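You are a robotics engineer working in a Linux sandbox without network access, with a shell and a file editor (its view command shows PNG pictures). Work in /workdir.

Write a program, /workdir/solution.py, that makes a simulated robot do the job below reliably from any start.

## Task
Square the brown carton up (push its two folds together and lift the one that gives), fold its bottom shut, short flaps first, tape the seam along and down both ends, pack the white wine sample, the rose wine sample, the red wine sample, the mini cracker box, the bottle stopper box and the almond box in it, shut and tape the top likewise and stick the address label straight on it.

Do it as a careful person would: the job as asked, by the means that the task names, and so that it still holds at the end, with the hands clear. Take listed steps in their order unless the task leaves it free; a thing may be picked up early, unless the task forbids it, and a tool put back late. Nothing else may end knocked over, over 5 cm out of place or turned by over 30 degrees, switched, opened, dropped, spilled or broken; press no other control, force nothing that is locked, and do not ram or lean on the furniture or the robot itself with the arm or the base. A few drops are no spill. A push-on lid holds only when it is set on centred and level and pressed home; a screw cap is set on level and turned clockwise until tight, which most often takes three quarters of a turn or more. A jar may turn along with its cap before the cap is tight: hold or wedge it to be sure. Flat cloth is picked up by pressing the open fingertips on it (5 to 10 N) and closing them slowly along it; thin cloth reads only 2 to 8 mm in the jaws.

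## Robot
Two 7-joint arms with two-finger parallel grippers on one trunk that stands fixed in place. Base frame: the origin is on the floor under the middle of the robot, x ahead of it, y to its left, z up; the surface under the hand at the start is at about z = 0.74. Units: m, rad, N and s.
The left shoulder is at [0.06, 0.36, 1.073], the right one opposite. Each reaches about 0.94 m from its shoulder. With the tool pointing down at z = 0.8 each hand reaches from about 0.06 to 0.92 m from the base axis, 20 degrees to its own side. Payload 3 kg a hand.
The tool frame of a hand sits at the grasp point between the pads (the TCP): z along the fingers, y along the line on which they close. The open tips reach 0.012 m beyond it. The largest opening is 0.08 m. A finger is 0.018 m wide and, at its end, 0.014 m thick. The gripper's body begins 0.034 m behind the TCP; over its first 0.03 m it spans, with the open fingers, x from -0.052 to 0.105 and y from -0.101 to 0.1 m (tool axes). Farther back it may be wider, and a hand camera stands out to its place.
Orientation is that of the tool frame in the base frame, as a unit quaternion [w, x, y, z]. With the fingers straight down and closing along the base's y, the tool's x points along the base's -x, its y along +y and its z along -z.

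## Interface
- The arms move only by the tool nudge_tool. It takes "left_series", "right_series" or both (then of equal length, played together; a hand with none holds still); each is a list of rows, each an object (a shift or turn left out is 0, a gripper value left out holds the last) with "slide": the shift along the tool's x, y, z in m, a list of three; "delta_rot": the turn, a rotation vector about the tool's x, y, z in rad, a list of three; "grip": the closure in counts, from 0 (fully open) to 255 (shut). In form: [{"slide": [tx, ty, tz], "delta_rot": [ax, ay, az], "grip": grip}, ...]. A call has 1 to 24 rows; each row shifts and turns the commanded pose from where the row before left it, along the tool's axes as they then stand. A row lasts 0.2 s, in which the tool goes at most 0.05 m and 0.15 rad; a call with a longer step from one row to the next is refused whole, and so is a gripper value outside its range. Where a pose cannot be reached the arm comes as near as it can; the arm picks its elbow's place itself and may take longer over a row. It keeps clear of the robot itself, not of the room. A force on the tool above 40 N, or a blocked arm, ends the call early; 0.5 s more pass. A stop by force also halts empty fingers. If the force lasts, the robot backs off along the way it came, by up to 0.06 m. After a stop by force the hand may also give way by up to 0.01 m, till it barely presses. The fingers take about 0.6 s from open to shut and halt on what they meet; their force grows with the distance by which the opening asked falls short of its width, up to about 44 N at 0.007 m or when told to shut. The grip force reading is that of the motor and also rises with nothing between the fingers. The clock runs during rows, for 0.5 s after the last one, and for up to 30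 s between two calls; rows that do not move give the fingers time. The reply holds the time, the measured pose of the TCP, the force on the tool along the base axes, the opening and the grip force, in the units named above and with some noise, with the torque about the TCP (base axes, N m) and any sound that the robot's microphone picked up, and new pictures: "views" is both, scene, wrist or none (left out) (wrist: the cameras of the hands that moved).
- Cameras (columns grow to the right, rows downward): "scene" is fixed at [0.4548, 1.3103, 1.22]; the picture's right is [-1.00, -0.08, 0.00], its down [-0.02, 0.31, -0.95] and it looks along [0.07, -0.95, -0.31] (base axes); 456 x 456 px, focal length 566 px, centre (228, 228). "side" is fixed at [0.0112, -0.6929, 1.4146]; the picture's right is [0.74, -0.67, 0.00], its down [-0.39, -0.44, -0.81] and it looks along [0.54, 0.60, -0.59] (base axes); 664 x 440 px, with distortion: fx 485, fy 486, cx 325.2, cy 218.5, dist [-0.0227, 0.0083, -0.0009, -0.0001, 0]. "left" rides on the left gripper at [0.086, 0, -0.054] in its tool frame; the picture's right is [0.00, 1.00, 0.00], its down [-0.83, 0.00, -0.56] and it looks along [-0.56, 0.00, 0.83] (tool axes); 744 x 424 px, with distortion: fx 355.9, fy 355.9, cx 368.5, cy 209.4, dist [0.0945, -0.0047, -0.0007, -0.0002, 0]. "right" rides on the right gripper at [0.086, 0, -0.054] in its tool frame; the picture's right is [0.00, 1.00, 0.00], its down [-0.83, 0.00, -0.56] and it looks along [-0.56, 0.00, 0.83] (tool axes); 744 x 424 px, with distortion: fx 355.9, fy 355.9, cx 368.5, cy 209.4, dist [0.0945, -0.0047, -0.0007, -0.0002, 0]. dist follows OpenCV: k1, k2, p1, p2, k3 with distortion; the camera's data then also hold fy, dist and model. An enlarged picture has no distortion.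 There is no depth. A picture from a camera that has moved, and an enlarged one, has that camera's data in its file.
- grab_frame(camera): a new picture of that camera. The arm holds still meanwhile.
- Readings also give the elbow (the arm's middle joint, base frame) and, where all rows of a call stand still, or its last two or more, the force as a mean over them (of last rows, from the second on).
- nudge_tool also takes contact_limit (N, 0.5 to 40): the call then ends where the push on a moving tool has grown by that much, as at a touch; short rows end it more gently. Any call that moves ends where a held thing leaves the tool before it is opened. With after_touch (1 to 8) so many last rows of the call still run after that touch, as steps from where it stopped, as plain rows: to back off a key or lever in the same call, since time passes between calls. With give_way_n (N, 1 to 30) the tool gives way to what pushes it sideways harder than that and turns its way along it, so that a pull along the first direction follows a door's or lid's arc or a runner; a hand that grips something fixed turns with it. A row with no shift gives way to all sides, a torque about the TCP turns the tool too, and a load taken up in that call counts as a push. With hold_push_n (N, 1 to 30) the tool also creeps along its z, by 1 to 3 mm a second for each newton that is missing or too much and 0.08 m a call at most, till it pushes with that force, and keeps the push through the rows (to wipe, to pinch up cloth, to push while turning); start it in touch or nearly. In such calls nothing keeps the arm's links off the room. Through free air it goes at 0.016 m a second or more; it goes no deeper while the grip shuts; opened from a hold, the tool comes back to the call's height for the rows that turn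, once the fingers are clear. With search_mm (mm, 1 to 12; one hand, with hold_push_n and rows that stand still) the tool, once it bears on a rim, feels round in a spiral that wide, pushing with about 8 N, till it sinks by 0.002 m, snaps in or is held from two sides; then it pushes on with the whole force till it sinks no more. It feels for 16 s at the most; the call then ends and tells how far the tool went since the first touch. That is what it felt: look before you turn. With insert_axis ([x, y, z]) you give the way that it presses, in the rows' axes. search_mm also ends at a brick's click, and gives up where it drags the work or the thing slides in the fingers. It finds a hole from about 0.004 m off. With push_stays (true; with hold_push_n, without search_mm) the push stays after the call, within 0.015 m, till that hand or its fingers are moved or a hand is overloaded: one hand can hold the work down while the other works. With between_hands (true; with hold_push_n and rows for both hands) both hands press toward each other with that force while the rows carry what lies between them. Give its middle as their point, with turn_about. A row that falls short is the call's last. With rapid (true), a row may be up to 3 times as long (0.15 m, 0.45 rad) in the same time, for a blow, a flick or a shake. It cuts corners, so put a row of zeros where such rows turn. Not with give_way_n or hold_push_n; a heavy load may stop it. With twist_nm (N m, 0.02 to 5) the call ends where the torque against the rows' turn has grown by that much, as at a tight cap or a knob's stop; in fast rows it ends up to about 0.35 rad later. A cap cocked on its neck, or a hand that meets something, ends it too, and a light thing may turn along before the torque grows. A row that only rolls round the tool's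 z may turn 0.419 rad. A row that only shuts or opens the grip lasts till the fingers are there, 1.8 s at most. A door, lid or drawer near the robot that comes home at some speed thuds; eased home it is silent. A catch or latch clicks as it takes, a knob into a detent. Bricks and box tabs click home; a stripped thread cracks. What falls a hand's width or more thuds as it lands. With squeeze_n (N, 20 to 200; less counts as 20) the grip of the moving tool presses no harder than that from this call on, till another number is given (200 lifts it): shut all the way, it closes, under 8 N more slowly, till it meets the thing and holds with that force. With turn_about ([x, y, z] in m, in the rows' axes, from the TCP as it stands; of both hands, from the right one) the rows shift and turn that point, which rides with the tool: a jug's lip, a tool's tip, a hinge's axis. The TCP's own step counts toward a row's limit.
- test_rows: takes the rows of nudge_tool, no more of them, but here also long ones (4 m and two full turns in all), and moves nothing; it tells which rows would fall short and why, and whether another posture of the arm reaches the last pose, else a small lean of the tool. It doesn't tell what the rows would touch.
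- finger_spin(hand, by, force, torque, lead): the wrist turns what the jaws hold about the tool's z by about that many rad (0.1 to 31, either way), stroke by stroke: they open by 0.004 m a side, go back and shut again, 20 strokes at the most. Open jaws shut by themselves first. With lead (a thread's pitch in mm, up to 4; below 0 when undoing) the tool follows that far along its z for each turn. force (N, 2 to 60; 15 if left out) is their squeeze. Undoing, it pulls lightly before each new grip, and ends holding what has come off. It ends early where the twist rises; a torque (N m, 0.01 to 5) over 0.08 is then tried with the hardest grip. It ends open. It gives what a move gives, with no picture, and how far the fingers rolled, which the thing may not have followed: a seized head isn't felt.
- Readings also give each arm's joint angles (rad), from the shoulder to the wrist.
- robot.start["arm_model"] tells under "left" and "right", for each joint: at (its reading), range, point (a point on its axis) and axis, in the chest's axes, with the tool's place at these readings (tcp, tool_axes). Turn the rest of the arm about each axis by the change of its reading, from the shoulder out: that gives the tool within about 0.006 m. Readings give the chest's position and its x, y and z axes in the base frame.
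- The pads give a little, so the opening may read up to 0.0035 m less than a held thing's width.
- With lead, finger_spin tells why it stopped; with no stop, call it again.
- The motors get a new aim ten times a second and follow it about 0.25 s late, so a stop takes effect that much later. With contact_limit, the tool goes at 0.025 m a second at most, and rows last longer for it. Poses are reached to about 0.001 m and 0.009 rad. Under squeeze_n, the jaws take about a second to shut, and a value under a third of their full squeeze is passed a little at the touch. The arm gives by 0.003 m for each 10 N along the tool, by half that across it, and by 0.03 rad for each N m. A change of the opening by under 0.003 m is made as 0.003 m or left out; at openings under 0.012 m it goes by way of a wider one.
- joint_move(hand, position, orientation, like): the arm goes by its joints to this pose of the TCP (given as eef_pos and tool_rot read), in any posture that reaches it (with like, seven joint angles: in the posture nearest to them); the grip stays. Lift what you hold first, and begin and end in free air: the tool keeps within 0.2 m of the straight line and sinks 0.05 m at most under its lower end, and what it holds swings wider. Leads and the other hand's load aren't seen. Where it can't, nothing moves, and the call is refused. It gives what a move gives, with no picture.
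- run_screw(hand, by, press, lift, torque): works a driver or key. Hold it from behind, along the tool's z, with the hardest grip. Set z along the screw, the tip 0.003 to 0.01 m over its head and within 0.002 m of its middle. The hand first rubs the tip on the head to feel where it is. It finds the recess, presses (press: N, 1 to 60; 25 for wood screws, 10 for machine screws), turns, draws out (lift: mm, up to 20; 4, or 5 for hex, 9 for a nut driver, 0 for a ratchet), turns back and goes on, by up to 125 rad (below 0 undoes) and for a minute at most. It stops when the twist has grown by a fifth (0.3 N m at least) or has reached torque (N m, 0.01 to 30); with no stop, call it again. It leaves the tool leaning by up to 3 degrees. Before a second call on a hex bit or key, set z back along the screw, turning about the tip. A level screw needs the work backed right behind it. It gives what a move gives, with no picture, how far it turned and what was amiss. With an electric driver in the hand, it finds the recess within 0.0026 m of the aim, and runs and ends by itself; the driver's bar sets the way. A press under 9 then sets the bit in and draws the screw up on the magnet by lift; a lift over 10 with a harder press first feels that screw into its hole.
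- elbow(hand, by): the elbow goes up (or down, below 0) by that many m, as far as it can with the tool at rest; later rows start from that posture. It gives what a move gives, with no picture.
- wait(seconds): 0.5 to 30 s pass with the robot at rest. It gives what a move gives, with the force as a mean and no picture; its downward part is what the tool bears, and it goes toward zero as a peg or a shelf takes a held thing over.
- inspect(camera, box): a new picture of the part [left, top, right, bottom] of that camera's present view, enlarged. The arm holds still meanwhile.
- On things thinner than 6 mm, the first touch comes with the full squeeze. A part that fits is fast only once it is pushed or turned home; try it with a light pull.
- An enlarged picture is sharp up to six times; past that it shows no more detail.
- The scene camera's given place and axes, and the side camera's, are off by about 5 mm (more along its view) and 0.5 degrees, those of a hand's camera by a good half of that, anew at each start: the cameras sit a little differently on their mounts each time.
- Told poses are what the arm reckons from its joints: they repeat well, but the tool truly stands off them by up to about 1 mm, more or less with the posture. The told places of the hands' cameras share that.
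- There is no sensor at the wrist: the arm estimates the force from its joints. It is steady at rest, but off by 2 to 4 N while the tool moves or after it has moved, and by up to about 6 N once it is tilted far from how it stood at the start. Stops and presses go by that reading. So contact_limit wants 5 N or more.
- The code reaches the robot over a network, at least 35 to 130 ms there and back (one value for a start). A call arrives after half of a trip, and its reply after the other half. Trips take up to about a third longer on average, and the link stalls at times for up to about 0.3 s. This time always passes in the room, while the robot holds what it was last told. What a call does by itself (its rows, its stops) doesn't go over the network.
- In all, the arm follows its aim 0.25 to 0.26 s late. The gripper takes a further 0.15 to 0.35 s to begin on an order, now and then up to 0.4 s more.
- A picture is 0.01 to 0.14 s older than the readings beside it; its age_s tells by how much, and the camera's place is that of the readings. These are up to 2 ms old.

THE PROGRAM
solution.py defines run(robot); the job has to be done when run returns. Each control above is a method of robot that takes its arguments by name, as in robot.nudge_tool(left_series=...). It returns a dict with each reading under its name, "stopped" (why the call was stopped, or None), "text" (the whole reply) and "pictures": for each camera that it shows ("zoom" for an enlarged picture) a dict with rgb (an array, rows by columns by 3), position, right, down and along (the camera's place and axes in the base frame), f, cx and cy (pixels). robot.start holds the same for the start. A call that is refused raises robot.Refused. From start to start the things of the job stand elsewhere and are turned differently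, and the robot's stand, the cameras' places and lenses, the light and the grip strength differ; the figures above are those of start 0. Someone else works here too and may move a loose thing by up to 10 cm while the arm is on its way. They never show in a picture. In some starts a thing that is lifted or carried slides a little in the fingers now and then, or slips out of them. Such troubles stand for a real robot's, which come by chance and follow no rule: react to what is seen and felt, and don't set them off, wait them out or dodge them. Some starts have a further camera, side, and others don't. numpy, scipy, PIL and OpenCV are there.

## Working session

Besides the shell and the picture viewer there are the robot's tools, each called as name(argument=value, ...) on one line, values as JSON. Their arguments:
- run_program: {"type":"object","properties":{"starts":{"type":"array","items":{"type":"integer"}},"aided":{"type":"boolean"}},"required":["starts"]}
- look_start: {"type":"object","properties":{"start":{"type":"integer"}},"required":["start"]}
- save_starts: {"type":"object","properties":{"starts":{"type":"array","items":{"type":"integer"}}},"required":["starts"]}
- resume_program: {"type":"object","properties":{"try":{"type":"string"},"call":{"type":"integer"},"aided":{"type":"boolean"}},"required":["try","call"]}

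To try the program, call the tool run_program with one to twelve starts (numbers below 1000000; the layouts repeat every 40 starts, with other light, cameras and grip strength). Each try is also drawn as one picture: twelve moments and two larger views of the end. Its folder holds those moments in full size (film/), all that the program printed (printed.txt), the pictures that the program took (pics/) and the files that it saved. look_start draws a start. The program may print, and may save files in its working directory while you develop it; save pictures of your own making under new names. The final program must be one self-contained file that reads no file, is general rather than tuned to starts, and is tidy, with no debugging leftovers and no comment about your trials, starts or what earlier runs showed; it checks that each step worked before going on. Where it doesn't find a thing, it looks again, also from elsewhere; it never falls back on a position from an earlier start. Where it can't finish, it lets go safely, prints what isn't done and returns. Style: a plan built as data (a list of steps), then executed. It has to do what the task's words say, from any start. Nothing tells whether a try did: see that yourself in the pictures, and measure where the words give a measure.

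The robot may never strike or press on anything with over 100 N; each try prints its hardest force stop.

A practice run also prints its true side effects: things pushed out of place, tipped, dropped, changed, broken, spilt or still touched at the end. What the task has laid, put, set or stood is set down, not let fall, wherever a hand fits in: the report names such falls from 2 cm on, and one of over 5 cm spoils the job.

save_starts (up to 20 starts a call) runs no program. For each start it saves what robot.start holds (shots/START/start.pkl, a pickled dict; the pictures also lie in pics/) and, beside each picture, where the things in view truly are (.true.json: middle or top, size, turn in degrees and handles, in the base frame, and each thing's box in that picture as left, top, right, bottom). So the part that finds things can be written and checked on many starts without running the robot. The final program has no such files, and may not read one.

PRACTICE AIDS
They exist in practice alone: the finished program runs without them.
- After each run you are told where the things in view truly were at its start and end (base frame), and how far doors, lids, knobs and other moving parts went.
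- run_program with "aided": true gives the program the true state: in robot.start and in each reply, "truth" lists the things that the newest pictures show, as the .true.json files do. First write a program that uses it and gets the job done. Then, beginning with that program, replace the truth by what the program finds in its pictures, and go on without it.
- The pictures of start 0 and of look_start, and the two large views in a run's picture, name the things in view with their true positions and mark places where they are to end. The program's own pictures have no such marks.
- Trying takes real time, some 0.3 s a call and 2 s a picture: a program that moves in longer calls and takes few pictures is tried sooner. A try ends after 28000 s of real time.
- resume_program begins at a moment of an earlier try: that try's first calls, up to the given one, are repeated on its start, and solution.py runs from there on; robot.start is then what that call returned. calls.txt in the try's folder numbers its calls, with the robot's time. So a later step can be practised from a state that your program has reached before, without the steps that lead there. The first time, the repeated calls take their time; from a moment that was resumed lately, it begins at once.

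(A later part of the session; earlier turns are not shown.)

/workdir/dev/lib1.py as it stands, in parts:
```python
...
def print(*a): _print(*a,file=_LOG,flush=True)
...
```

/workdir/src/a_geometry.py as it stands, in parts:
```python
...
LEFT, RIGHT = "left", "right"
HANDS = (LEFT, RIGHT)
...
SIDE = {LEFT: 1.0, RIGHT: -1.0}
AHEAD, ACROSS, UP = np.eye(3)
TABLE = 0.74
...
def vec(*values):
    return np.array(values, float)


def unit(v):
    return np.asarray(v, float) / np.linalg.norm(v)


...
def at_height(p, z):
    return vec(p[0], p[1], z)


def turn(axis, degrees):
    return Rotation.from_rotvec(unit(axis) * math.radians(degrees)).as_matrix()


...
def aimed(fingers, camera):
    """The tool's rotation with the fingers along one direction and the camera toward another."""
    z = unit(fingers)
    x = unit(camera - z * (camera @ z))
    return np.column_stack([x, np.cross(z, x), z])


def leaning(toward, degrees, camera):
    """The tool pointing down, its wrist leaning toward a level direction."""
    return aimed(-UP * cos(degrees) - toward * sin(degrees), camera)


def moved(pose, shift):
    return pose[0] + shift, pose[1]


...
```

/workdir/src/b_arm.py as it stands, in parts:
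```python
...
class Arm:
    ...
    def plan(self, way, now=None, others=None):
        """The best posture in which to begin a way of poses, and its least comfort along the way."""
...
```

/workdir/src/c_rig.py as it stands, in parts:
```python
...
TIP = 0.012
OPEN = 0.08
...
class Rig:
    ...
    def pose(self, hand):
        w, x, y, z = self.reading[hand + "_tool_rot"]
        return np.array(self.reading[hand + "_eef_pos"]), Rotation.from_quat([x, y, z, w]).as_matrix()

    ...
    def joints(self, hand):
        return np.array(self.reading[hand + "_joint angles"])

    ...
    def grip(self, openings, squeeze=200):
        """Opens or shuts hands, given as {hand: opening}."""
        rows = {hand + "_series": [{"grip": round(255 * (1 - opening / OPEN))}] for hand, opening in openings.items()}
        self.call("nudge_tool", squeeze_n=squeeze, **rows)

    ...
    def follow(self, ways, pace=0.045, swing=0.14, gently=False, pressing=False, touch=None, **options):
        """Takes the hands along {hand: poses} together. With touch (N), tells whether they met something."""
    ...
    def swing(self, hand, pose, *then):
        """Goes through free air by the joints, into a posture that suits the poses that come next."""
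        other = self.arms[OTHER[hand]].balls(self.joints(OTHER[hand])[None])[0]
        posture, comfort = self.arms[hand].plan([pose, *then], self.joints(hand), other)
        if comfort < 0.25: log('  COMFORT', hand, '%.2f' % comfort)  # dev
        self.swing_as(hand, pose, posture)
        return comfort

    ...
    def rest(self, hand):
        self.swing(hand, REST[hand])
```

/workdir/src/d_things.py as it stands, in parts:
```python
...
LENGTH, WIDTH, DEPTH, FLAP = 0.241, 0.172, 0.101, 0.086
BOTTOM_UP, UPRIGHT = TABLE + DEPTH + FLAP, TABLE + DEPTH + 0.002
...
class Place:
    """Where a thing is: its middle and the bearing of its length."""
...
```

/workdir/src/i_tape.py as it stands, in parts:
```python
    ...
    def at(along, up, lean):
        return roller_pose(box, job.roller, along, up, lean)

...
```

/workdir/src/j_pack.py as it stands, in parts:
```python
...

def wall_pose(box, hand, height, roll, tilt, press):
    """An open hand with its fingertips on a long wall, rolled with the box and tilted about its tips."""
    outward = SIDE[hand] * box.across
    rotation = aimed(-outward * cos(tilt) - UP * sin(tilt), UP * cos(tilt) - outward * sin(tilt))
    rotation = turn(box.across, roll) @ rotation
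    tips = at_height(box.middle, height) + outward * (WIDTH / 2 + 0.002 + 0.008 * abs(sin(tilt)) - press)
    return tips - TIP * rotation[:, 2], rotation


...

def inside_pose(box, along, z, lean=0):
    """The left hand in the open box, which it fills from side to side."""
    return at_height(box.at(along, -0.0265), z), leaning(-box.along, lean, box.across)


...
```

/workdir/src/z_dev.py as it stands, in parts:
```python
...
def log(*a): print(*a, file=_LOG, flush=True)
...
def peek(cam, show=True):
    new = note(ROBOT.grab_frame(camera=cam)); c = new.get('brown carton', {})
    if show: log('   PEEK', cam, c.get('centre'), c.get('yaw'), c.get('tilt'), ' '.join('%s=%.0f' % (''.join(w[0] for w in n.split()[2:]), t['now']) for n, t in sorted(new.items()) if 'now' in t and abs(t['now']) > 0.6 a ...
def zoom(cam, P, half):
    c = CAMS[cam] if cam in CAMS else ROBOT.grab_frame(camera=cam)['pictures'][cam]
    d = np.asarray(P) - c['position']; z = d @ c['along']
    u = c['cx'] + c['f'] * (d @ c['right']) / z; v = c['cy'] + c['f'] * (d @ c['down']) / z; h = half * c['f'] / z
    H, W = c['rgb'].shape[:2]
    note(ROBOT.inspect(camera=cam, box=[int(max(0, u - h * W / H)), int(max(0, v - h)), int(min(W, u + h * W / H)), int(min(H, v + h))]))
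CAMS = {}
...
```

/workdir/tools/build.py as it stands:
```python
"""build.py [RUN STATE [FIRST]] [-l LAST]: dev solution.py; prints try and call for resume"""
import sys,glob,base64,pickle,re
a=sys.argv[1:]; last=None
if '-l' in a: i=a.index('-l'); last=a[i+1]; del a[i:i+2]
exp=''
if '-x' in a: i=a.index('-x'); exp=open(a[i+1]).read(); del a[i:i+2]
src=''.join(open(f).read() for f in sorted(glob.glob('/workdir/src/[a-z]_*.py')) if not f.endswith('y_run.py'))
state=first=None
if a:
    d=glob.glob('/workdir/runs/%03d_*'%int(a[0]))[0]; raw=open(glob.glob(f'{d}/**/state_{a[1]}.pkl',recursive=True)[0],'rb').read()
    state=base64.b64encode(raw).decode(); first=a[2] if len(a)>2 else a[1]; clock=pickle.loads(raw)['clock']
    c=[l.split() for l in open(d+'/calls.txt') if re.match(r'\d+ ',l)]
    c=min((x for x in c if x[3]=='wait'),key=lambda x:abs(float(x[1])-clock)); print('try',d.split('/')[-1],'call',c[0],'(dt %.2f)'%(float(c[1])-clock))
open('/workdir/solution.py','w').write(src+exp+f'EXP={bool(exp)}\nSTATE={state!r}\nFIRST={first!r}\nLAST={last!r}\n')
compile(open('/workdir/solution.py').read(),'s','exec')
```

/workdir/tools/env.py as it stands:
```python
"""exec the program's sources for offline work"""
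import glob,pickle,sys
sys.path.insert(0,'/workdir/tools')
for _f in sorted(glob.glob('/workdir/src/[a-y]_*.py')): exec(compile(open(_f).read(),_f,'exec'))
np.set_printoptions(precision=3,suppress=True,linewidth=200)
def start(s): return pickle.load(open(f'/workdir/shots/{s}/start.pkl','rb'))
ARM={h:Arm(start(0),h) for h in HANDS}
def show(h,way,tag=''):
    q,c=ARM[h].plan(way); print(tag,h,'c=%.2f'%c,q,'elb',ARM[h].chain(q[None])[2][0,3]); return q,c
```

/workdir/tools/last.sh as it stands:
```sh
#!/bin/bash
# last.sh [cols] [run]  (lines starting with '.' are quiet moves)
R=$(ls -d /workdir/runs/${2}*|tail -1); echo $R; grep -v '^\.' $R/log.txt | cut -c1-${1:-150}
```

resume_program(try="040_start7", call=140, aided=true)

```text
start 7: the program ran to its end; ended at 277 s after 29 calls; force stops 0; side effects: none; picture: runs/042_start7/film.png
truly, at the start (base frame, m): brown carton middle [0.593, 0.024, 0.742], turned -100.0 degrees; white wine sample middle [0.623, 0.329, 0.758], turned -35.0 degrees; brown carton inside top [0.549, 0.032, 0.828], turned -100.0 degrees; rose wine sample middle [0.821, -0.024, 0.758], turned 86.0 degrees; red wine sample middle [0.719, 0.226, 0.758], turned 1.0 degrees; mini cracker box middle [0.539, 0.413, 0.757], turned 88.0 degrees; bottle stopper box middle [0.423, 0.128, 0.756], turned 70.0 degrees; almond box middle [0.734, 0.352, 0.755], turned 167.0 degrees; address label middle [0.539, -0.576, 0.815], turned -90.0 degrees; brown carton back wall middle [0.563, -0.143, 0.752], turned to 178.0 degrees (shut 90.0, open 0.0); brown carton right wall middle [0.557, -0.178, 0.745], turned to 2.0 degrees (shut 90.0, open 0.0); brown carton back bottom flap middle [0.471, -0.126, 0.752], turned to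 0.0 degrees (shut 90.0, open 0.0); brown carton right bottom flap middle [0.468, -0.161, 0.745], turned to -0.0 degrees (shut 90.0, open 0.0); brown carton back top flap middle [0.655, -0.16, 0.752], turned to 0.0 degrees (shut 90.0, open 0.0); brown carton right top flap middle [0.645, -0.193, 0.745], turned to -0.0 degrees (shut 90.0, open 0.0); brown carton left bottom flap middle [0.511, 0.075, 0.749], turned to 0.0 degrees (shut 90.0, open 0.0)
truly, at the end (base frame, m): brown carton middle [0.546, 0.093, 0.876], turned 179.0 degrees; white wine sample middle [0.623, 0.329, 0.758], turned -35.0 degrees; brown carton inside top [0.544, 0.006, 0.921], turned 179.0 degrees; rose wine sample middle [0.821, -0.024, 0.758], turned 86.0 degrees; red wine sample middle [0.719, 0.226, 0.758], turned 1.0 degrees; mini cracker box middle [0.539, 0.413, 0.757], turned 88.0 degrees; bottle stopper box middle [0.423, 0.13, 0.756], turned 71.0 degrees; almond box middle [0.734, 0.352, 0.755], turned 167.0 degrees; address label middle [0.539, -0.576, 0.815], turned -90.0 degrees; brown carton back wall middle [0.542, -0.081, 0.876], turned to 90.3 degrees (shut 90.0, open 0.0); brown carton back bottom flap middle [0.543, -0.038, 0.927], turned to 90.2 degrees (shut 90.0, open 0.0); brown carton front bottom flap middle [0.545, 0.05, 0.927], turned to 90.2 degrees (shut 90.0, open 0.0); brown carton back top flap middle [0.542, -0.08, 0.783], turned to 0.7 degrees (shut 90.0, open 0.0); brown carton front top flap middle [0.546, 0.092, 0.783], turned to 1.0 degrees (shut 90.0, open 0.0); brown carton left bottom flap middle [0.622, 0.005, 0.923], turned to 90.0 degrees (shut 90.0, open 0.0); brown carton right bottom flap middle [0.465, 0.007, 0.923], turned to 90.0 degrees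 (shut 90.0, open 0.0)
truly, parts that move: brown carton back wall turns from 90 (shut) to 0 (open) degrees: 178 at the start, 90.3 to 178 on the way, 90.3 at the end; brown carton right wall turns from 90 (shut) to 0 (open) degrees: 2 at the start, 2 to 2 on the way, 2 at the end; brown carton back bottom flap turns from 90 (shut) to 0 (open) degrees: 0 at the start, 0 to 90.2 on the way, 90.2 at the end; brown carton right bottom flap turns from 90 (shut) to 0 (open) degrees: -0 at the start, -0 to 90 on the way, 90 at the end; brown carton back top flap turns from 90 (shut) to 0 (open) degrees: 0 at the start, 0 to 0.9 on the way, 0.7 at the end; brown carton right top flap turns from 90 (shut) to 0 (open) degrees: -0 at the start, -0 to -0 on the way, -0 at the end; brown carton left bottom flap turns from 90 (shut) to 0 (open) degrees: 0 at the start, 0 to 90 on the way, 90 at the end; brown carton front top flap turns from 90 (shut) to 0 (open) degrees: 1.6 at the start, 1 to 1.6 on the way, 1 at the end
```

```bash
cd /workdir && tools/last.sh
```

```text
/workdir/runs/042_start7
   PEEK scene [0.546, 0.092, 0.876] 179.0 90 bbf=90 btf=1 fbf=90 ftf=2 lbf=90 rbf=90
   PEEK side [0.546, 0.092, 0.876] 179.0 90 bbf=90 btf=1 fbf=90 ftf=2 lbf=90 rbf=90
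BOX [0.544  0.0055 0.927 ] -1.1
 258.6 l [0.548 0.11  0.875] e [2 5 0] 0.01 F [-2 10 -1] w0.080  
 258.6 r [ 0.543 -0.098  0.875] e [ 1 -4  0] 0.00 F [ 1 -9  2] w0.080  
 260.0 l [0.547 0.109 0.89 ] e [1 5 0] 0.00 F [-1  9 -4] w0.080  
 260.0 r [ 0.544 -0.098  0.89 ] e [ 2 -5  0] 0.01 F [ 1 -8 -2] w0.080  
tilt 25
   PEEK scene [0.546, 0.093, 0.876] 179.0 90 bbf=90 btf=1 fbf=90 ftf=1 lbf=90 rbf=90
   PEEK side [0.546, 0.093, 0.876] 179.0 90 bbf=90 btf=1 fbf=90 ftf=1 lbf=90 rbf=90
BOX [0.544 0.006 0.927] -1.1
 261.6 l [0.548 0.109 0.875] e [2 5 0] 0.00 F [0 9 0] w0.080  
 261.6 r [ 0.543 -0.098  0.876] e [ 1 -5  1] 0.00 F [  0 -10   1] w0.080  
   PEEK scene [0.546, 0.093, 0.876] 179.0 90 bbf=90 btf=1 fbf=90 ftf=1 lbf=90 rbf=90
   PEEK side [0.546, 0.093, 0.876] 179.0 90 bbf=90 btf=1 fbf=90 ftf=1 lbf=90 rbf=90
BOX [0.544 0.006 0.927] -1.1
 265.6 l [0.547 0.109 0.873] e [ 1  5 -1] 0.01 F [-1  9 -1] w0.080  
 265.6 r [ 0.543 -0.097  0.873] e [ 1 -5 -1] 0.00 F [-1 -9  0] w0.080  
 267.0 l [0.546 0.109 0.887] e [ 0  5 -2] 0.01 F [ 0  8 -2] w0.080  
 267.0 r [ 0.543 -0.097  0.888] e [ 1 -5 -2] 0.00 F [ 1 -9  0] w0.080  
tilt 20
   PEEK scene [0.546, 0.093, 0.876] 179.0 90 bbf=90 btf=1 fbf=90 ftf=1 lbf=90 rbf=90
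   PEEK side [0.546, 0.093, 0.876] 179.0 90 bbf=90 btf=1 fbf=90 ftf=1 lbf=90 rbf=90
BOX [0.544 0.006 0.927] -1.1
 268.6 l [0.547 0.11  0.873] e [ 1  5 -1] 0.01 F [-2  8 -1] w0.080  
 268.6 r [ 0.542 -0.097  0.873] e [ 0 -5 -1] 0.00 F [ 0 -9  2] w0.080  
   PEEK scene [0.546, 0.093, 0.876] 179.0 90 bbf=90 btf=1 fbf=90 ftf=1 lbf=90 rbf=90
   PEEK side [0.546, 0.093, 0.876] 179.0 90 bbf=90 btf=1 fbf=90 ftf=1 lbf=90 rbf=90
BOX [0.544 0.006 0.927] -1.1
 272.6 l [0.547 0.109 0.873] e [1 5 0] 0.00 F [-2  9  0] w0.080  
 272.6 r [ 0.543 -0.097  0.873] e [ 1 -5  0] 0.01 F [ -2 -10   2] w0.080  
 274.0 l [0.547 0.109 0.887] e [ 1  5 -1] 0.00 F [ 0  9 -3] w0.080  
 274.0 r [ 0.544 -0.097  0.887] e [ 1 -5 -2] 0.01 F [ -1 -10  -1] w0.080  
tilt 15
   PEEK scene [0.547, 0.093, 0.891] 179.0 90 bbf=90 fbf=90 ftf=1 lbf=90 rbf=90
   PEEK side [0.547, 0.093, 0.891] 179.0 90 bbf=90 fbf=90 ftf=1 lbf=90 rbf=90
BOX [0.545  0.006  0.9415] -1.1
 275.6 l [0.546 0.109 0.873] e [1 5 0] 0.00 F [-2 10  0] w0.080  
 275.6 r [ 0.544 -0.097  0.873] e [ 2 -5  0] 0.00 F [ 1 -9  3] w0.080  
   PEEK scene [0.546, 0.093, 0.876] 179.0 90 bbf=90 btf=1 fbf=90 ftf=1 lbf=90 rbf=90
   PEEK side [0.546, 0.093, 0.876] 179.0 90 bbf=90 btf=1 fbf=90 ftf=1 lbf=90 rbf=90
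BOX [0.544 0.006 0.927] -1.1
```

```bash
cd /workdir && python3 - <<'E'
s=open('src/j_pack.py').read()
i=s.index('def wall_pose'); j=s.index('def inside_pose')
new='''def wall_pose(hand, middle, across, roll, press):
    """An open hand with its fingertips on a long wall, at one side of a point in the box, rolled with the box."""
    outward = SIDE[hand] * across
    rotation = turn(across, roll) @ leaning(outward, 80, UP)
    return middle + outward * (WIDTH / 2 + 0.004 - press) - TIP * rotation[:, 2], rotation


def quarter_turns(box, spot, sense):
    """Two quarter turns, each a list of (grip point, across, roll): onto the box's end, and on onto its bottom."""
    def carried(first, last, across_first, across_last, roll):
        high = [at_height(first + (last - first) * share, 0.99) for share in (0, 0.5, 1)]
        across = [across_first, unit(across_first + across_last), across_last]
        rolls = [roll, roll - 45 * sense, roll - 90 * sense]
        return [(first, across_first, roll), *zip(high, across, rolls), (last, across_last, rolls[2])]

    level = TABLE + LENGTH / 2 + 0.062
    return [carried(box.at(0.06 * sense, 0, -0.042), at_height(box.at(-0.05 * sense), level), box.across, box.across, 0),
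            carried(at_height(box.at(-0.005 * sense), level), spot.at(-0.06 * sense, 0, -0.014), box.across, spot.across,
                    90 * sense)]


def turn_over(job):
    rig = job.rig
    box = job.eyes.box(job.box)
    spot = Place(vec(0.56, 0.02, UPRIGHT), 0)

    def poses(stages, press):
        return {hand: [wall_pose(hand, *stage, press) for stage in stages] for hand in HANDS}

    def comfort(sense):
        first, second = quarter_turns(box, spot, sense)
        return min(rig.arms[hand].plan(way)[1] for hand, way in poses(first + [first[0]] + second, 0).items())

    log([comfort(s) for s in (1, -1)])  # dev
    first, second = quarter_turns(box, spot, max((1, -1), key=comfort))
    rig.grip({LEFT: OPEN, RIGHT: OPEN})
    for hand, way in poses(first + [first[0]] + second, -0.03).items():
        rig.swing(hand, moved(way[0], 0.17 * UP + 0.05 * SIDE[hand] * box.across), *way)
    for stages in (first, second):
        middle, across, roll = stages[-1]
        rig.follow(poses([(stages[0][0], across, 0), stages[0]], -0.03))
        rig.follow(poses(stages[:1], 0.004), pace=0.004, pressing=True)
        rig.follow(poses(stages[1:-1] + [(middle + 0.012 * UP, across, roll)], 0.004), pace=0.02, swing=0.1, gently=True, pressing=True)
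        peek('side')  # dev
        rig.follow(poses([(middle - 0.002 * UP, across, roll)], 0.004), pace=0.002, pressing=True)
        peek('side')  # dev
        rig.follow(poses(stages[-1:], -0.03), pace=0.006)
        peek('side')  # dev
    rig.follow({hand: [moved(rig.aim[hand], 0.04 * SIDE[hand] * box.across + 0.25 * UP)] for hand in HANDS})
    rig.rest(RIGHT)
    job.box = job.eyes.box(spot)


'''
open('src/j_pack.py','w').write(s[:i]+new+s[j:])
E
cat > /tmp/t.py <<'E'
exec(open('/workdir/tools/env.py').read())
box=Place(vec(0.544,0.005,BOTTOM_UP),0); spot=Place(vec(.56,.02,UPRIGHT),0)
for s in (1,-1):
    f,g=quarter_turns(box,spot,s)
    print(s, turn(ACROSS,-90*s)@(s*AHEAD))
    for h in HANDS: show(h,[wall_pose(h,*x,0) for x in f+[f[0]]+g])
E
python3 /tmp/t.py; python3 tools/build.py 40 flip -l pack2
```

```text
1 [0. 0. 1.]
 left c=-2.09 [ 0.424  0.61  -0.328  2.047  1.706  1.506  0.534] elb [0.294 0.283 1.287]
 right c=-2.20 [ 0.334  0.596 -0.207  2.041  1.68   1.439  0.532] elb [ 0.296 -0.296  1.289]
-1 [-0.  0.  1.]
 left c=-4.24 [ 0.347  0.376 -0.189  2.428  1.695  1.413  0.355] elb [0.245 0.309 1.337]
 right c=-4.34 [ 0.359  0.378 -0.174  2.422  1.717  1.399  0.358] elb [ 0.245 -0.306  1.337]
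try 040_start7 call 133 (dt 0.00)
```

```bash
cd /workdir && cat > /tmp/t.py <<'E'
exec(open('/workdir/tools/env.py').read())
box=Place(vec(0.544,0.005,BOTTOM_UP),0); spot=Place(vec(.56,.02,UPRIGHT),0)
print(ARM[LEFT].low,ARM[LEFT].high,ARM[RIGHT].low,ARM[RIGHT].high)
for s in (1,-1):
    f,g=quarter_turns(box,spot,s)
    for x in f+g: show(LEFT,[wall_pose(LEFT,*x,0)],'%s %d'%(x[0],x[2]))
E
python3 /tmp/t.py
```

```text
[-2.862 -1.728 -2.862  0.105 -2.862 -0.576 -3.648] [2.862 1.728 2.862 3.037 2.862 3.124 2.077] [-2.862 -1.728 -2.862  0.105 -2.862 -0.576 -3.648] [2.862 1.728 2.862 3.037 2.862 3.124 2.077]
[0.604 0.005 0.885] 0 left c=0.45 [0.044 0.584 0.086 2.044 1.562 1.32  0.524] elb [0.302 0.342 1.291]
[0.604 0.005 0.99 ] 0 left c=0.45 [0.044 0.351 0.086 2.112 1.538 1.334 0.693] elb [0.246 0.344 1.341]
[0.549 0.005 0.99 ] -45 left c=0.45 [ 0.116  0.194  0.037  2.37   1.733  1.311 -0.221] elb [0.201 0.34  1.367]
[0.494 0.005 0.99 ] -90 left c=0.45 [ 0.01   0.119  0.144  2.564  1.859  1.413 -1.136] elb [0.178 0.347 1.377]
[0.494 0.005 0.923] -90 left c=0.45 [ 0.128  0.321  0.015  2.509  1.872  1.471 -1.275] elb [0.236 0.336 1.347]
[0.539 0.005 0.923] 90 left c=0.15 [-1.172  1.566  1.289  2.256  0.107  0.673 -3.499] elb [0.256 0.62  1.051]
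[0.539 0.005 0.99 ] 90 left c=0.23 [-1.203  1.499  1.41   2.307  0.164  0.661 -3.417] elb [0.25  0.625 1.082]
[0.52  0.013 0.99 ] 45 left c=0.45 [0.048 0.238 0.055 2.309 1.476 1.471 1.392] elb [0.214 0.348 1.361]
[0.5  0.02 0.99] 0 left c=0.45 [0.066 0.109 0.053 2.459 1.572 1.355 0.584] elb [0.176 0.348 1.378]
[0.5   0.02  0.829] 0 left c=0.45 [0.001 0.557 0.115 2.316 1.603 1.318 0.273] elb [0.297 0.35  1.298]
[0.484 0.005 0.885] 0 left c=0.45 [0.063 0.371 0.097 2.426 1.644 1.322 0.348] elb [0.25  0.34  1.338]
[0.484 0.005 0.99 ] 0 left c=0.45 [0.096 0.077 0.067 2.502 1.612 1.332 0.572] elb [0.166 0.344 1.382]
[0.539 0.005 0.99 ] 45 left c=0.45 [0.053 0.283 0.062 2.242 1.48  1.463 1.414] elb [0.227 0.346 1.353]
[0.594 0.005 0.99 ] 90 left c=0.23 [-1.088  1.485  1.404  2.106  0.192  0.752 -3.417] elb [0.279 0.602 1.086]
[0.594 0.005 0.923] 90 left c=0.16 [-1.059  1.568  1.305  2.056  0.129  0.764 -3.486] elb [0.284 0.596 1.052]
[0.549 0.005 0.923] -90 left c=0.45 [-0.028  0.418  0.159  2.341  1.821  1.404 -1.214] elb [0.263 0.352 1.329]
[0.549 0.005 0.99 ] -90 left c=0.45 [ 0.016  0.235  0.122  2.394  1.83   1.396 -1.083] elb [0.213 0.347 1.361]
[0.585 0.013 0.99 ] -45 left c=0.45 [ 0.12   0.27   0.006  2.259  1.704  1.326 -0.182] elb [0.223 0.34  1.355]
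[0.62 0.02 0.99] 0 left c=0.45 [0.045 0.384 0.05  2.061 1.515 1.365 0.71 ] elb [0.255 0.347 1.335]
[0.62  0.02  0.829] 0 left c=0.45 [0.008 0.747 0.092 1.929 1.53  1.325 0.477] elb [0.335 0.35  1.249]
```

```bash
cd /workdir && python3 - <<'E'
s=open('src/j_pack.py').read()
i=s.index('def quarter_turns'); j=s.index('def inside_pose')
new='''def quarter_turns(box, spot):
    """Two quarter turns, each a list of (grip point, across, roll): onto the box's end, and on onto its bottom."""
    def carried(first, last, across, roll):
        return [(first, box.across, roll), (at_height(first, 0.99), box.across, roll),
                (at_height((first + last) / 2, 0.99), unit(box.across + across), roll + 45),
                (at_height(last, 0.99), across, roll + 90), (last, across, roll + 90)]

    level = TABLE + LENGTH / 2 + 0.062
    return [carried(box.at(-0.06, 0, -0.04), at_height(box.at(0.055), level), box.across, -30),
            carried(at_height(box.at(0.009), level), spot.at(0.06, 0, -0.015), spot.across, -90)]


def turn_over(job):
    rig = job.rig
    box = job.eyes.box(job.box)
    spot = Place(vec(0.56, 0.02, UPRIGHT), 0)

    def poses(stages, press):
        return {hand: [wall_pose(hand, *stage, press) for stage in stages] for hand in HANDS}

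    first, second = quarter_turns(box, spot)
    rig.grip({LEFT: OPEN, RIGHT: OPEN})
    for hand, way in poses(first + second, -0.03).items():
        rig.swing(hand, moved(way[0], 0.17 * UP + 0.05 * SIDE[hand] * box.across), *way)
    for stages in (first, second):
        middle, across, roll = stages[-1]
        rig.follow(poses(stages[:1], -0.03))
        rig.follow(poses(stages[:1], 0.004), pace=0.004, pressing=True)
        rig.follow(poses(stages[1:-1] + [(middle + 0.012 * UP, across, roll)], 0.004), pace=0.02, swing=0.1, gently=True, pressing=True)
        peek('side')  # dev
        rig.follow(poses([(middle - 0.002 * UP, across, roll)], 0.004), pace=0.002, pressing=True)
        peek('side')  # dev
        rig.follow(poses(stages[-1:], -0.03), pace=0.006)
        peek('side')  # dev
    rig.follow({hand: [moved(rig.aim[hand], 0.04 * SIDE[hand] * box.across + 0.25 * UP)] for hand in HANDS})
    rig.rest(RIGHT)
    job.box = job.eyes.box(spot)


'''
open('src/j_pack.py','w').write(s[:i]+new+s[j:])
E
cat > /tmp/t.py <<'E'
exec(open('/workdir/tools/env.py').read())
for x,y in ((.544,0),(.5,.1),(.62,-.1),(.66,.1),(.48,-.1)):
  box=Place(vec(x,y,BOTTOM_UP),0); spot=Place(vec(x,y,UPRIGHT),0)
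  f,g=quarter_turns(box,spot)
  for h in HANDS: show(h,[wall_pose(h,*x,0) for x in f+g])
E
python3 /tmp/t.py; python3 tools/build.py 40 flip -l pack2
```

```text
 left c=0.34 [ 0.181  0.351 -0.001  2.472  1.779  1.344 -0.214] elb [0.243 0.326 1.341]
 right c=0.34 [ 0.181  0.351  0.     2.471  1.78   1.343 -0.214] elb [ 0.243 -0.327  1.341]
 left c=0.34 [-0.095  0.273  0.003  2.614  1.528  1.425 -0.273] elb [0.224 0.375 1.355]
 right c=0.37 [ 0.176  0.352  0.283  2.486  2.022  1.185 -0.289] elb [ 0.237 -0.305  1.342]
 left c=0.19 [ 0.379  0.525 -0.016  2.152  1.919  1.243 -0.087] elb [0.274 0.276 1.305]
 right c=0.26 [ 0.188  0.486 -0.265  2.256  1.596  1.529 -0.111] elb [ 0.278 -0.341  1.315]
 left c=0.18 [ 0.053  0.546 -0.125  2.125  1.561  1.478 -0.052] elb [0.294 0.358 1.301]
 right c=0.11 [ 0.347  0.597 -0.008  2.023  1.876  1.232 -0.027] elb [ 0.291 -0.277  1.288]
 left c=0.39 [ 0.173  0.324  0.305  2.539  2.051  1.192 -0.316] elb [0.229 0.305 1.347]
 right c=0.28 [-0.096  0.243  0.001  2.67   1.529  1.425 -0.299] elb [ 0.215 -0.375  1.36 ]
try 040_start7 call 133 (dt 0.00)
```

resume_program(try="040_start7", call=133, aided=true)

```text
start 7: the program ran to its end; ended at 322 s after 40 calls; force stops 0; side effects: parcel white is still touched; picture: runs/043_start7/film.png
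truly, at the start (base frame, m): brown carton middle [0.593, 0.024, 0.742], turned -100.0 degrees; white wine sample middle [0.623, 0.329, 0.758], turned -35.0 degrees; brown carton inside top [0.549, 0.032, 0.828], turned -100.0 degrees; rose wine sample middle [0.821, -0.024, 0.758], turned 86.0 degrees; red wine sample middle [0.719, 0.226, 0.758], turned 1.0 degrees; mini cracker box middle [0.539, 0.413, 0.757], turned 88.0 degrees; bottle stopper box middle [0.423, 0.128, 0.756], turned 70.0 degrees; almond box middle [0.734, 0.352, 0.755], turned 167.0 degrees; address label middle [0.539, -0.576, 0.815], turned -90.0 degrees; brown carton back wall middle [0.563, -0.143, 0.752], turned to 178.0 degrees (shut 90.0, open 0.0); brown carton right wall middle [0.557, -0.178, 0.745], turned to 2.0 degrees (shut 90.0, open 0.0); brown carton back bottom flap middle [0.471, -0.126, 0.752], turned to 0.0 degrees (shut 90.0, open 0.0); brown carton right bottom flap middle [0.468, -0.161, 0.745], turned to -0.0 degrees (shut 90.0, open 0.0); brown carton back top flap middle [0.655, -0.16, 0.752], turned to 0.0 degrees (shut 90.0, open 0.0); brown carton right top flap middle [0.645, -0.193, 0.745], turned to -0.0 degrees (shut 90.0, open 0.0); brown carton left bottom flap middle [0.511, 0.075, 0.749], turned to 0.0 degrees (shut 90.0, open 0.0)
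truly, at the end (base frame, m): brown carton middle [0.562, 0.107, 0.792], turned 0.0 degrees; white wine sample middle [0.604, -0.005, 0.81], turned 90.0 degrees; rose wine sample middle [0.821, -0.024, 0.758], turned 86.0 degrees; red wine sample middle [0.719, 0.226, 0.758], turned 1.0 degrees; mini cracker box middle [0.539, 0.413, 0.757], turned 88.0 degrees; bottle stopper box middle [0.423, 0.13, 0.756], turned 71.0 degrees; almond box middle [0.734, 0.352, 0.755], turned 167.0 degrees; address label middle [0.539, -0.576, 0.815], turned -90.0 degrees; brown carton back wall middle [0.562, -0.067, 0.792], turned to 90.3 degrees (shut 90.0, open 0.0); brown carton back top flap middle [0.562, -0.066, 0.886], turned to 0.8 degrees (shut 90.0, open 0.0); brown carton back bottom flap middle [0.562, -0.024, 0.742], turned to 90.2 degrees (shut 90.0, open 0.0); brown carton right bottom flap middle [0.641, 0.019, 0.746], turned to 89.9 degrees (shut 90.0, open 0.0); brown carton right wall middle [0.684, 0.019, 0.792], turned to 89.7 degrees (shut 90.0, open 0.0); brown carton right top flap middle [0.685, 0.019, 0.882], turned to -1.1 degrees (shut 90.0, open 0.0); brown carton front top flap middle [0.562, 0.106, 0.886], turned to 1.0 degrees (shut 90.0, open 0.0); brown carton left bottom flap middle [0.483, 0.02, 0.746], turned to 89.9 degrees (shut 90.0, open 0.0)
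truly, parts that move: brown carton back wall turns from 90 (shut) to 0 (open) degrees: 178 at the start, 90.3 to 178 on the way, 90.3 at the end; brown carton right wall turns from 90 (shut) to 0 (open) degrees: 2 at the start, 2 to 89.7 on the way, 89.7 at the end; brown carton back bottom flap turns from 90 (shut) to 0 (open) degrees: 0 at the start, 0 to 90.3 on the way, 90.2 at the end; brown carton right bottom flap turns from 90 (shut) to 0 (open) degrees: -0 at the start, -0 to 90 on the way, 89.9 at the end; brown carton back top flap turns from 90 (shut) to 0 (open) degrees: 0 at the start, 0 to 0.9 on the way, 0.8 at the end; brown carton right top flap turns from 90 (shut) to 0 (open) degrees: -0 at the start, -1.1 to -0 on the way, -1.1 at the end; brown carton left bottom flap turns from 90 (shut) to 0 (open) degrees: 0 at the start, 0 to 90 on the way, 89.9 at the end; brown carton front bottom flap turns from 90 (shut) to 0 (open) degrees: 51.1 at the start, 51.1 to 90.3 on the way, 90.2 at the end
```

```bash
cd /workdir && tools/last.sh
```

```text
/workdir/runs/043_start7
== flip
   PEEK scene [0.546, 0.092, 0.876] 179.0 90 bbf=90 btf=1 lbf=90 rbf=90
   PEEK side [0.546, 0.092, 0.876] 179.0 90 bbf=90 btf=1 lbf=90 rbf=90
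BOX [0.5445 0.005  0.927 ] -0.6
 252.2 l [0.485 0.187 1.059] jm [-0.05 -0.12 -0.    2.56  1.49  1.44  0.18] 
 255.3 r [ 0.482 -0.176  1.058] jm [ 0.18 -0.14 -0.18  2.59  1.52  1.38  0.17] 
 259.1 l [0.485 0.108 0.889] e [0 5 0] 0.00 F [-2 11  1] w0.080  
 259.1 r [ 0.483 -0.097  0.888] e [ 0 -4 -1] 0.01 F [  1 -10   3] w0.080  
 264.6 l [0.589 0.107 0.991] e [1 4 0] 0.01 F [-2  8 -3] w0.080  
 264.6 r [ 0.588 -0.098  0.99 ] e [ 2 -4 -1] 0.00 F [-2 -9  1] w0.080  
 266.9 l [0.603 0.106 0.936] e [1 4 0] 0.01 F [ 0  8 -1] w0.080  
 266.9 r [ 0.602 -0.098  0.934] e [ 1 -5 -1] 0.01 F [ 1 -8  3] w0.080  
   PEEK side [0.591, 0.092, 0.874] -134.0 90 bbf=90 btf=1 fbf=90 ftf=1 rbf=90 rw=90
 269.0 l [0.603 0.106 0.924] e [1 4 3] 0.01 F [-2  7  3] w0.080  
 269.0 r [ 0.602 -0.099  0.923] e [ 2 -5  1] 0.01 F [ -2 -10   9] w0.080  
   PEEK side [0.591, 0.091, 0.864] -88.0 90 bbf=90 btf=1 fbf=90 ftf=1 rbf=90 rw=90
   PEEK side [0.59, 0.091, 0.864] -90.0 90 bbf=90 btf=1 fbf=90 ftf=1 rbf=90 rw=90
 277.8 l [0.553 0.108 0.922] e [ 1  5 -1] 0.01 F [-2 10  1] w0.080  
 277.8 r [ 0.551 -0.097  0.923] e [ 1 -4  0] 0.00 F [ -1 -10   3] w0.080  
 283.2 l [0.621 0.122 0.992] e [1 4 0] 0.00 F [-2  9 -2] w0.080  
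 283.2 r [ 0.622 -0.083  0.992] e [ 1 -5  0] 0.01 F [  1 -10  -1] w0.080  
 286.2 l [0.62  0.122 0.84 ] e [ 0  4 -2] 0.00 F [-5  8  0] w0.080  
 286.2 r [ 0.622 -0.082  0.842] e [ 2 -5  0] 0.01 F [ 1 -8  1] w0.080  
   PEEK side [0.562, 0.107, 0.802] 0.0 90 bbf=90 btf=1 fbf=90 ftf=1 rbf=90 rw=90
 288.2 l [0.621 0.122 0.829] e [1 4 1] 0.00 F [-2  9  6] w0.080  
 288.2 r [ 0.622 -0.083  0.831] e [ 2 -5  3] 0.01 F [  1 -10   8] w0.080  
   PEEK side [0.562, 0.107, 0.792] 0.0 90 bbf=90 btf=1 fbf=90 ftf=1 rbf=90 rw=90
   PEEK side [0.562, 0.107, 0.792] 0.0 90 bbf=90 btf=1 fbf=90 ftf=1 rbf=90 rw=90
 294.9 r [ 0.42 -0.46  1.14] jm [-0.09 -0.59 -0.15  2.45 -0.08  1.28 -0.19] 
   PEEK scene [0.562, 0.107, 0.792] 0.0 90 btf=1 fbf=90 ftf=1 rbf=90 rw=90
   PEEK side [0.562, 0.107, 0.792] 0.0 90 btf=1 fbf=90 ftf=1 rbf=90 rw=90
BOX [0.562 0.02  0.843] 0.0
== pack0
   PEEK left [0.562, 0.107, 0.792] 0.0 90 btf=1 ftf=1 rbf=90 rw=90
 303.6 l [0.623 0.328 0.975] jm [-1.24  1.1   1.6   2.04 -1.14  1.39 -3.  ] 
 322.0 l [ 0.597 -0.006  0.827] e [ 5  1 57] 0.02 F [-1 -2 -3] w0.035  row 5 (left hand): the arm was blocked (forearm on somethin
TROUBLE stopped in row 5 (left hand): the arm was blocked (forearm on something outside); the commanded pose is now the measured one @['pack:735', 'mo
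```

```bash
cd /workdir && ls runs/043_start7 runs/043_start7/film runs/043_start7/pics | head -60; tail -5 runs/043_start7/log.txt | cut -c1-200
```

```text
runs/043_start7:
calls.txt
film
film.png
log.txt
pics
printed.txt
solution.py
state_flip.pkl
state_pack0.pkl

runs/043_start7/film:
00_168s.png
01_181s.png
02_193s.png
03_204s.png
04_215s.png
05_229s.png
06_248s.png
07_265s.png
08_283s.png
09_295s.png
10_313s.png
11_322s.png

runs/043_start7/pics:
171_scene.json
171_scene.png
172_side.json
172_side.png
181_side.json
181_side.png
183_side.json
183_side.png
185_side.json
185_side.png
191_side.json
191_side.png
193_side.json
193_side.png
195_side.json
195_side.png
198_scene.json
198_scene.png
199_side.json
199_side.png
201_left.json
201_left.png
.315.1 l [ 0.563 -0.007  1.   ] e [1 0 0] 0.00 F [-1  0 -2] w0.035  
.318.1 l [ 0.58  -0.007  0.845] e [0 0 0] 0.00 F [-1 -2 -1] w0.035  
.319.7 l [ 0.591 -0.006  0.815] e [-1  1  0] 0.01 F [-1  0 -2] w0.035  
 322.0 l [ 0.597 -0.006  0.827] e [ 5  1 57] 0.02 F [-1 -2 -3] w0.035  row 5 (left hand): the arm was blocked (forearm on somethin
TROUBLE stopped in row 5 (left hand): the arm was blocked (forearm on something outside); the commanded pose is now the measured one @['pack:735', 'move:289', 'follow:259']
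```

View /workdir/runs/043_start7/film.png

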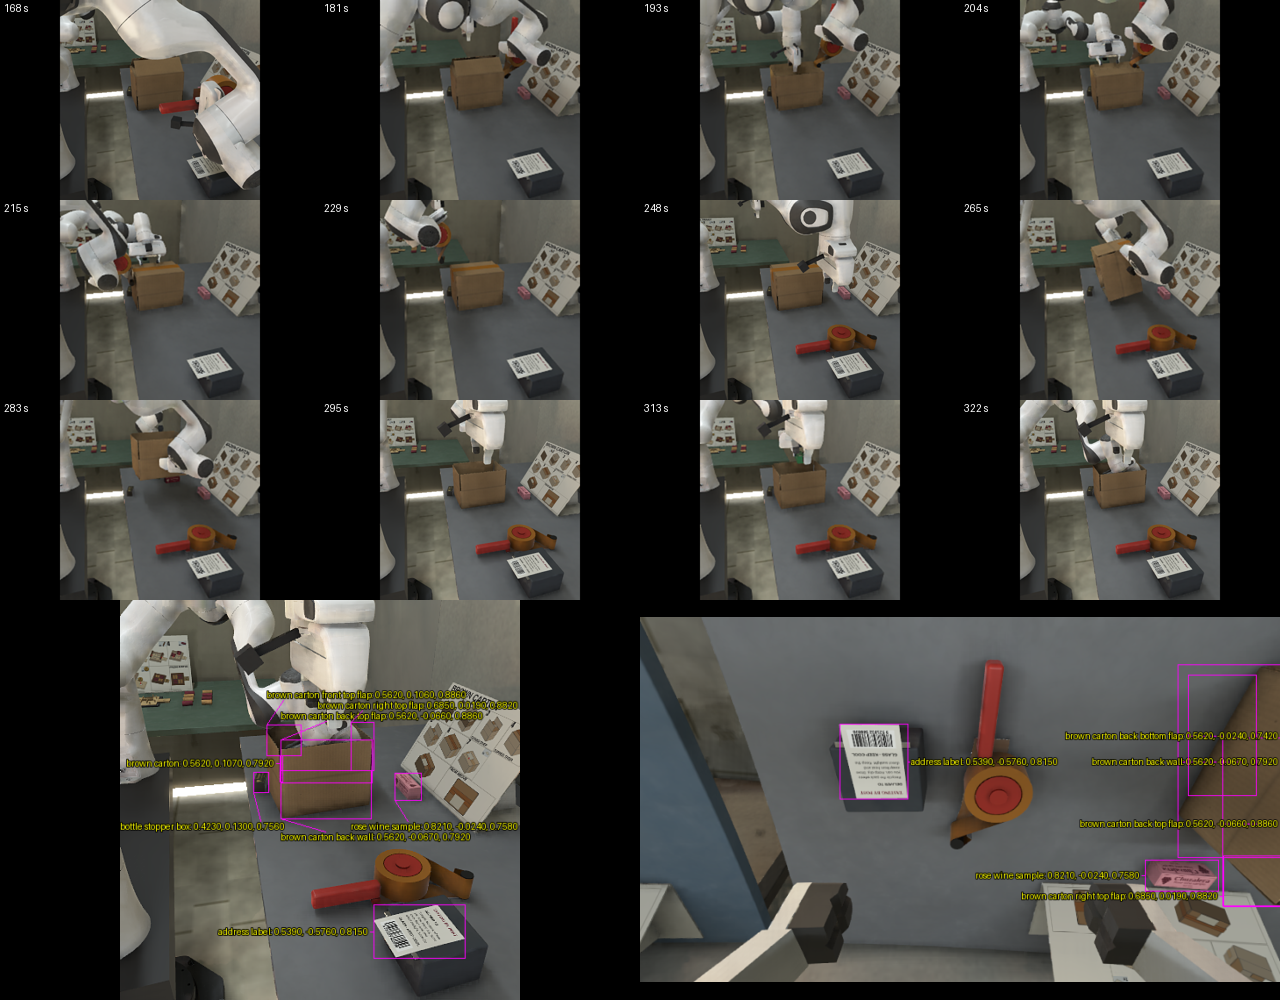

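```bash
cd /workdir && cat > dev/x_wrist.py <<'E'

def exp(job):
    rig = job.rig; out = []
    c = CAMS['scene']; log(c['position'], c['along'], c['f'])
    P = c['position'] + c['along'] * 0.62; P[2] = 0.93; log(P)
    v = unit(at_height(c['along'], 0)); s = np.cross(UP, v)
    for cam in (s, -s, v):
        try: rig.swing(LEFT, (P, aimed(-UP, cam)))
        except Trouble as t: log(t); continue
        zoom('scene', P + 0.13 * UP, 0.2)
        out.append((rig.joints(LEFT), rig.pose(LEFT)))
    pickle.dump(out, open('out.pkl', 'wb'))
E
python3 tools/build.py -x dev/x_wrist.py; python3 - <<'E'
import pickle,numpy as np
np.set_printoptions(precision=2,suppress=True)
for s in range(30):
    r=pickle.load(open(f'/workdir/shots/{s}/start.pkl','rb')); c=r['pictures']['scene']; print(s,np.array(c['position']),np.array(c['along']),round(c['f']),c['rgb'].shape,'side' in r['pictures'], r['pictures']['left']['rgb'].shape, round(r['pictures']['left']['f']))
E
```

```text
0 [0.45 1.31 1.22] [ 0.07 -0.95 -0.31] 566 (456, 456, 3) True (424, 744, 3) 356
1 [ 0.13 -1.01  1.33] [ 0.38  0.8  -0.46] 426 (456, 456, 3) True (424, 744, 3) 356
2 [ 0.28 -0.87  1.23] [ 0.35  0.84 -0.42] 451 (456, 456, 3) True (424, 744, 3) 356
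3 [-0.1   0.7   1.31] [ 0.7  -0.47 -0.53] 472 (456, 456, 3) True (424, 744, 3) 356
4 [-0.15 -1.55  1.49] [ 0.44  0.83 -0.33] 626 (456, 456, 3) True (424, 744, 3) 356
5 [0.45 0.99 1.21] [ 0.14 -0.89 -0.44] 334 (456, 456, 3) True (424, 744, 3) 356
6 [0.29 1.14 1.41] [ 0.22 -0.87 -0.44] 626 (456, 456, 3) True (424, 744, 3) 356
7 [ 0.25 -0.98  1.29] [ 0.26  0.84 -0.48] 476 (456, 456, 3) True (424, 744, 3) 356
8 [ 0.38 -0.87  1.14] [ 0.15  0.94 -0.31] 448 (456, 456, 3) True (424, 744, 3) 356
9 [ 0.45 -0.86  1.23] [ 0.11  0.92 -0.38] 389 (456, 456, 3) True (424, 744, 3) 356
10 [0.08 1.24 1.25] [ 0.41 -0.85 -0.33] 626 (456, 456, 3) True (424, 744, 3) 356
11 [0.22 0.93 1.09] [ 0.34 -0.89 -0.29] 461 (456, 456, 3) True (424, 744, 3) 356
12 [ 0.3  -1.01  1.18] [ 0.32  0.87 -0.37] 539 (456, 456, 3) True (424, 744, 3) 356
13 [0.27 0.86 1.17] [ 0.32 -0.86 -0.39] 388 (456, 456, 3) True (424, 744, 3) 356
14 [0.21 1.13 1.26] [ 0.41 -0.79 -0.46] 542 (456, 456, 3) True (424, 744, 3) 356
15 [ 0.38 -0.85  1.23] [ 0.26  0.88 -0.4 ] 415 (456, 456, 3) True (424, 744, 3) 356
16 [ 0.06 -1.17  1.27] [ 0.33  0.89 -0.31] 608 (456, 456, 3) True (424, 744, 3) 356
17 [ 0.03 -0.65  1.29] [ 0.66  0.62 -0.42] 430 (456, 456, 3) True (424, 744, 3) 356
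18 [ 0.03 -0.87  1.31] [ 0.6   0.68 -0.41] 410 (456, 456, 3) True (424, 744, 3) 356
19 [0.51 1.06 1.22] [-0.04 -0.9  -0.43] 446 (456, 456, 3) True (424, 744, 3) 356
20 [0.3  1.12 1.32] [ 0.27 -0.88 -0.38] 626 (456, 456, 3) True (424, 744, 3) 356
21 [ 0.17 -0.8   1.24] [ 0.46  0.8  -0.37] 402 (456, 456, 3) True (424, 744, 3) 356
22 [ 0.18 -0.79  1.13] [ 0.4   0.88 -0.26] 382 (456, 456, 3) True (424, 744, 3) 356
23 [ 0.12 -0.85  1.14] [ 0.46  0.84 -0.29] 433 (456, 456, 3) True (424, 744, 3) 356
24 [ 0.26 -0.69  1.2 ] [ 0.3   0.88 -0.38] 434 (456, 456, 3) True (424, 744, 3) 356
25 [0.13 0.6  1.27] [ 0.57 -0.69 -0.45] 457 (456, 456, 3) True (424, 744, 3) 356
26 [ 0.16 -0.84  1.23] [ 0.5   0.79 -0.35] 372 (456, 456, 3) True (424, 744, 3) 356
27 [0.07 1.1  1.37] [ 0.4  -0.82 -0.42] 626 (456, 456, 3) True (424, 744, 3) 356
28 [0.62 0.98 1.14] [ 0.01 -0.94 -0.35] 551 (456, 456, 3) True (424, 744, 3) 356
29 [ 0.41 -0.84  1.27] [ 0.19  0.89 -0.42] 416 (456, 456, 3) True (424, 744, 3) 356
```

```bash
cd /workdir && sed -i 's/LEFT/RIGHT/g; s/P\[2\] = 0.93/P[2] = 0.95/' dev/x_wrist.py && python3 tools/build.py -x dev/x_wrist.py
```

```text
(no output)
```

run_program(starts=[8], aided=true)

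```text
start 8: the program ran to its end; ended at 15 s after 6 calls; force stops 0; side effects: none; picture: runs/044_start8/film.png
truly, at the start (base frame, m): brown carton middle [0.523, 0.191, 0.742], turned -55.0 degrees; white wine sample middle [0.365, 0.31, 0.758], turned 90.0 degrees; brown carton inside top [0.487, 0.165, 0.828], turned -55.0 degrees; rose wine sample middle [0.336, 0.483, 0.758], turned 66.0 degrees; red wine sample middle [0.486, 0.579, 0.758], turned -79.0 degrees; mini cracker box middle [0.472, 0.442, 0.757], turned 86.0 degrees; bottle stopper box middle [0.749, 0.255, 0.756], turned -120.0 degrees; almond box middle [0.67, 0.506, 0.755], turned -95.0 degrees; address label middle [0.537, -0.383, 0.815], turned -62.0 degrees; brown carton back bottom flap middle [0.544, -0.003, 0.752], turned to 0.0 degrees (shut 90.0, open 0.0); brown carton right bottom flap middle [0.567, -0.029, 0.745], turned to -0.0 degrees (shut 90.0, open 0.0); brown carton back wall middle [0.621, 0.051, 0.752], turned to 178.0 degrees (shut 90.0, open 0.0); brown carton front bottom flap middle [0.446, 0.137, 0.742], turned to 0.0 degrees (shut 90.0, open 0.0); brown carton back top flap middle [0.697, 0.105, 0.752], turned to 0.0 degrees (shut 90.0, open 0.0); brown carton left bottom flap middle [0.429, 0.168, 0.749], turned to 0.0 degrees (shut 90.0, open 0.0); red tape gun middle [0.674, -0.146, 0.769], turned 0.0 degrees
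truly, at the end (base frame, m): brown carton middle [0.523, 0.191, 0.742], turned -55.0 degrees; white wine sample middle [0.365, 0.31, 0.758], turned 90.0 degrees; brown carton inside top [0.487, 0.165, 0.828], turned -55.0 degrees; rose wine sample middle [0.336, 0.483, 0.758], turned 66.0 degrees; red wine sample middle [0.486, 0.579, 0.758], turned -79.0 degrees; mini cracker box middle [0.472, 0.442, 0.757], turned 86.0 degrees; bottle stopper box middle [0.749, 0.255, 0.756], turned -120.0 degrees; almond box middle [0.67, 0.506, 0.755], turned -95.0 degrees; address label middle [0.537, -0.383, 0.815], turned -62.0 degrees; label feeder middle [0.56, -0.37, 0.777], turned -62.0 degrees; red tape gun middle [0.674, -0.146, 0.769], turned 0.0 degrees; brown carton right bottom flap middle [0.567, -0.029, 0.745], turned to -0.0 degrees (shut 90.0, open 0.0); brown carton back bottom flap middle [0.544, -0.003, 0.752], turned to 0.0 degrees (shut 90.0, open 0.0); brown carton left wall middle [0.503, 0.219, 0.749], turned to 2.0 degrees (shut 90.0, open 0.0); brown carton right wall middle [0.641, 0.022, 0.745], turned to 2.0 degrees (shut 90.0, open 0.0); brown carton left top flap middle [0.577, 0.271, 0.749], turned to 0.0 degrees (shut 90.0, open 0.0)
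truly, parts that move: brown carton back bottom flap turns from 90 (shut) to 0 (open) degrees: 0 at the start, 0 to 0 on the way, 0 at the end; brown carton right bottom flap turns from 90 (shut) to 0 (open) degrees: -0 at the start, -0 to -0 on the way, -0 at the end; brown carton back wall turns from 90 (shut) to 0 (open) degrees: 178 at the start, 178 to 178 on the way, 178 at the end; brown carton front bottom flap turns from 90 (shut) to 0 (open) degrees: 0 at the start, 0 to 0 on the way, 0 at the end; brown carton back top flap turns from 90 (shut) to 0 (open) degrees: 0 at the start, 0 to 0 on the way, 0 at the end; brown carton left bottom flap turns from 90 (shut) to 0 (open) degrees: 0 at the start, 0 to 0 on the way, 0 at the end; brown carton left wall turns from 90 (shut) to 0 (open) degrees: 2 at the start, 2 to 2 on the way, 2 at the end; brown carton left top flap turns from 90 (shut) to 0 (open) degrees: 0 at the start, 0 to 0 on the way, 0 at the end
```

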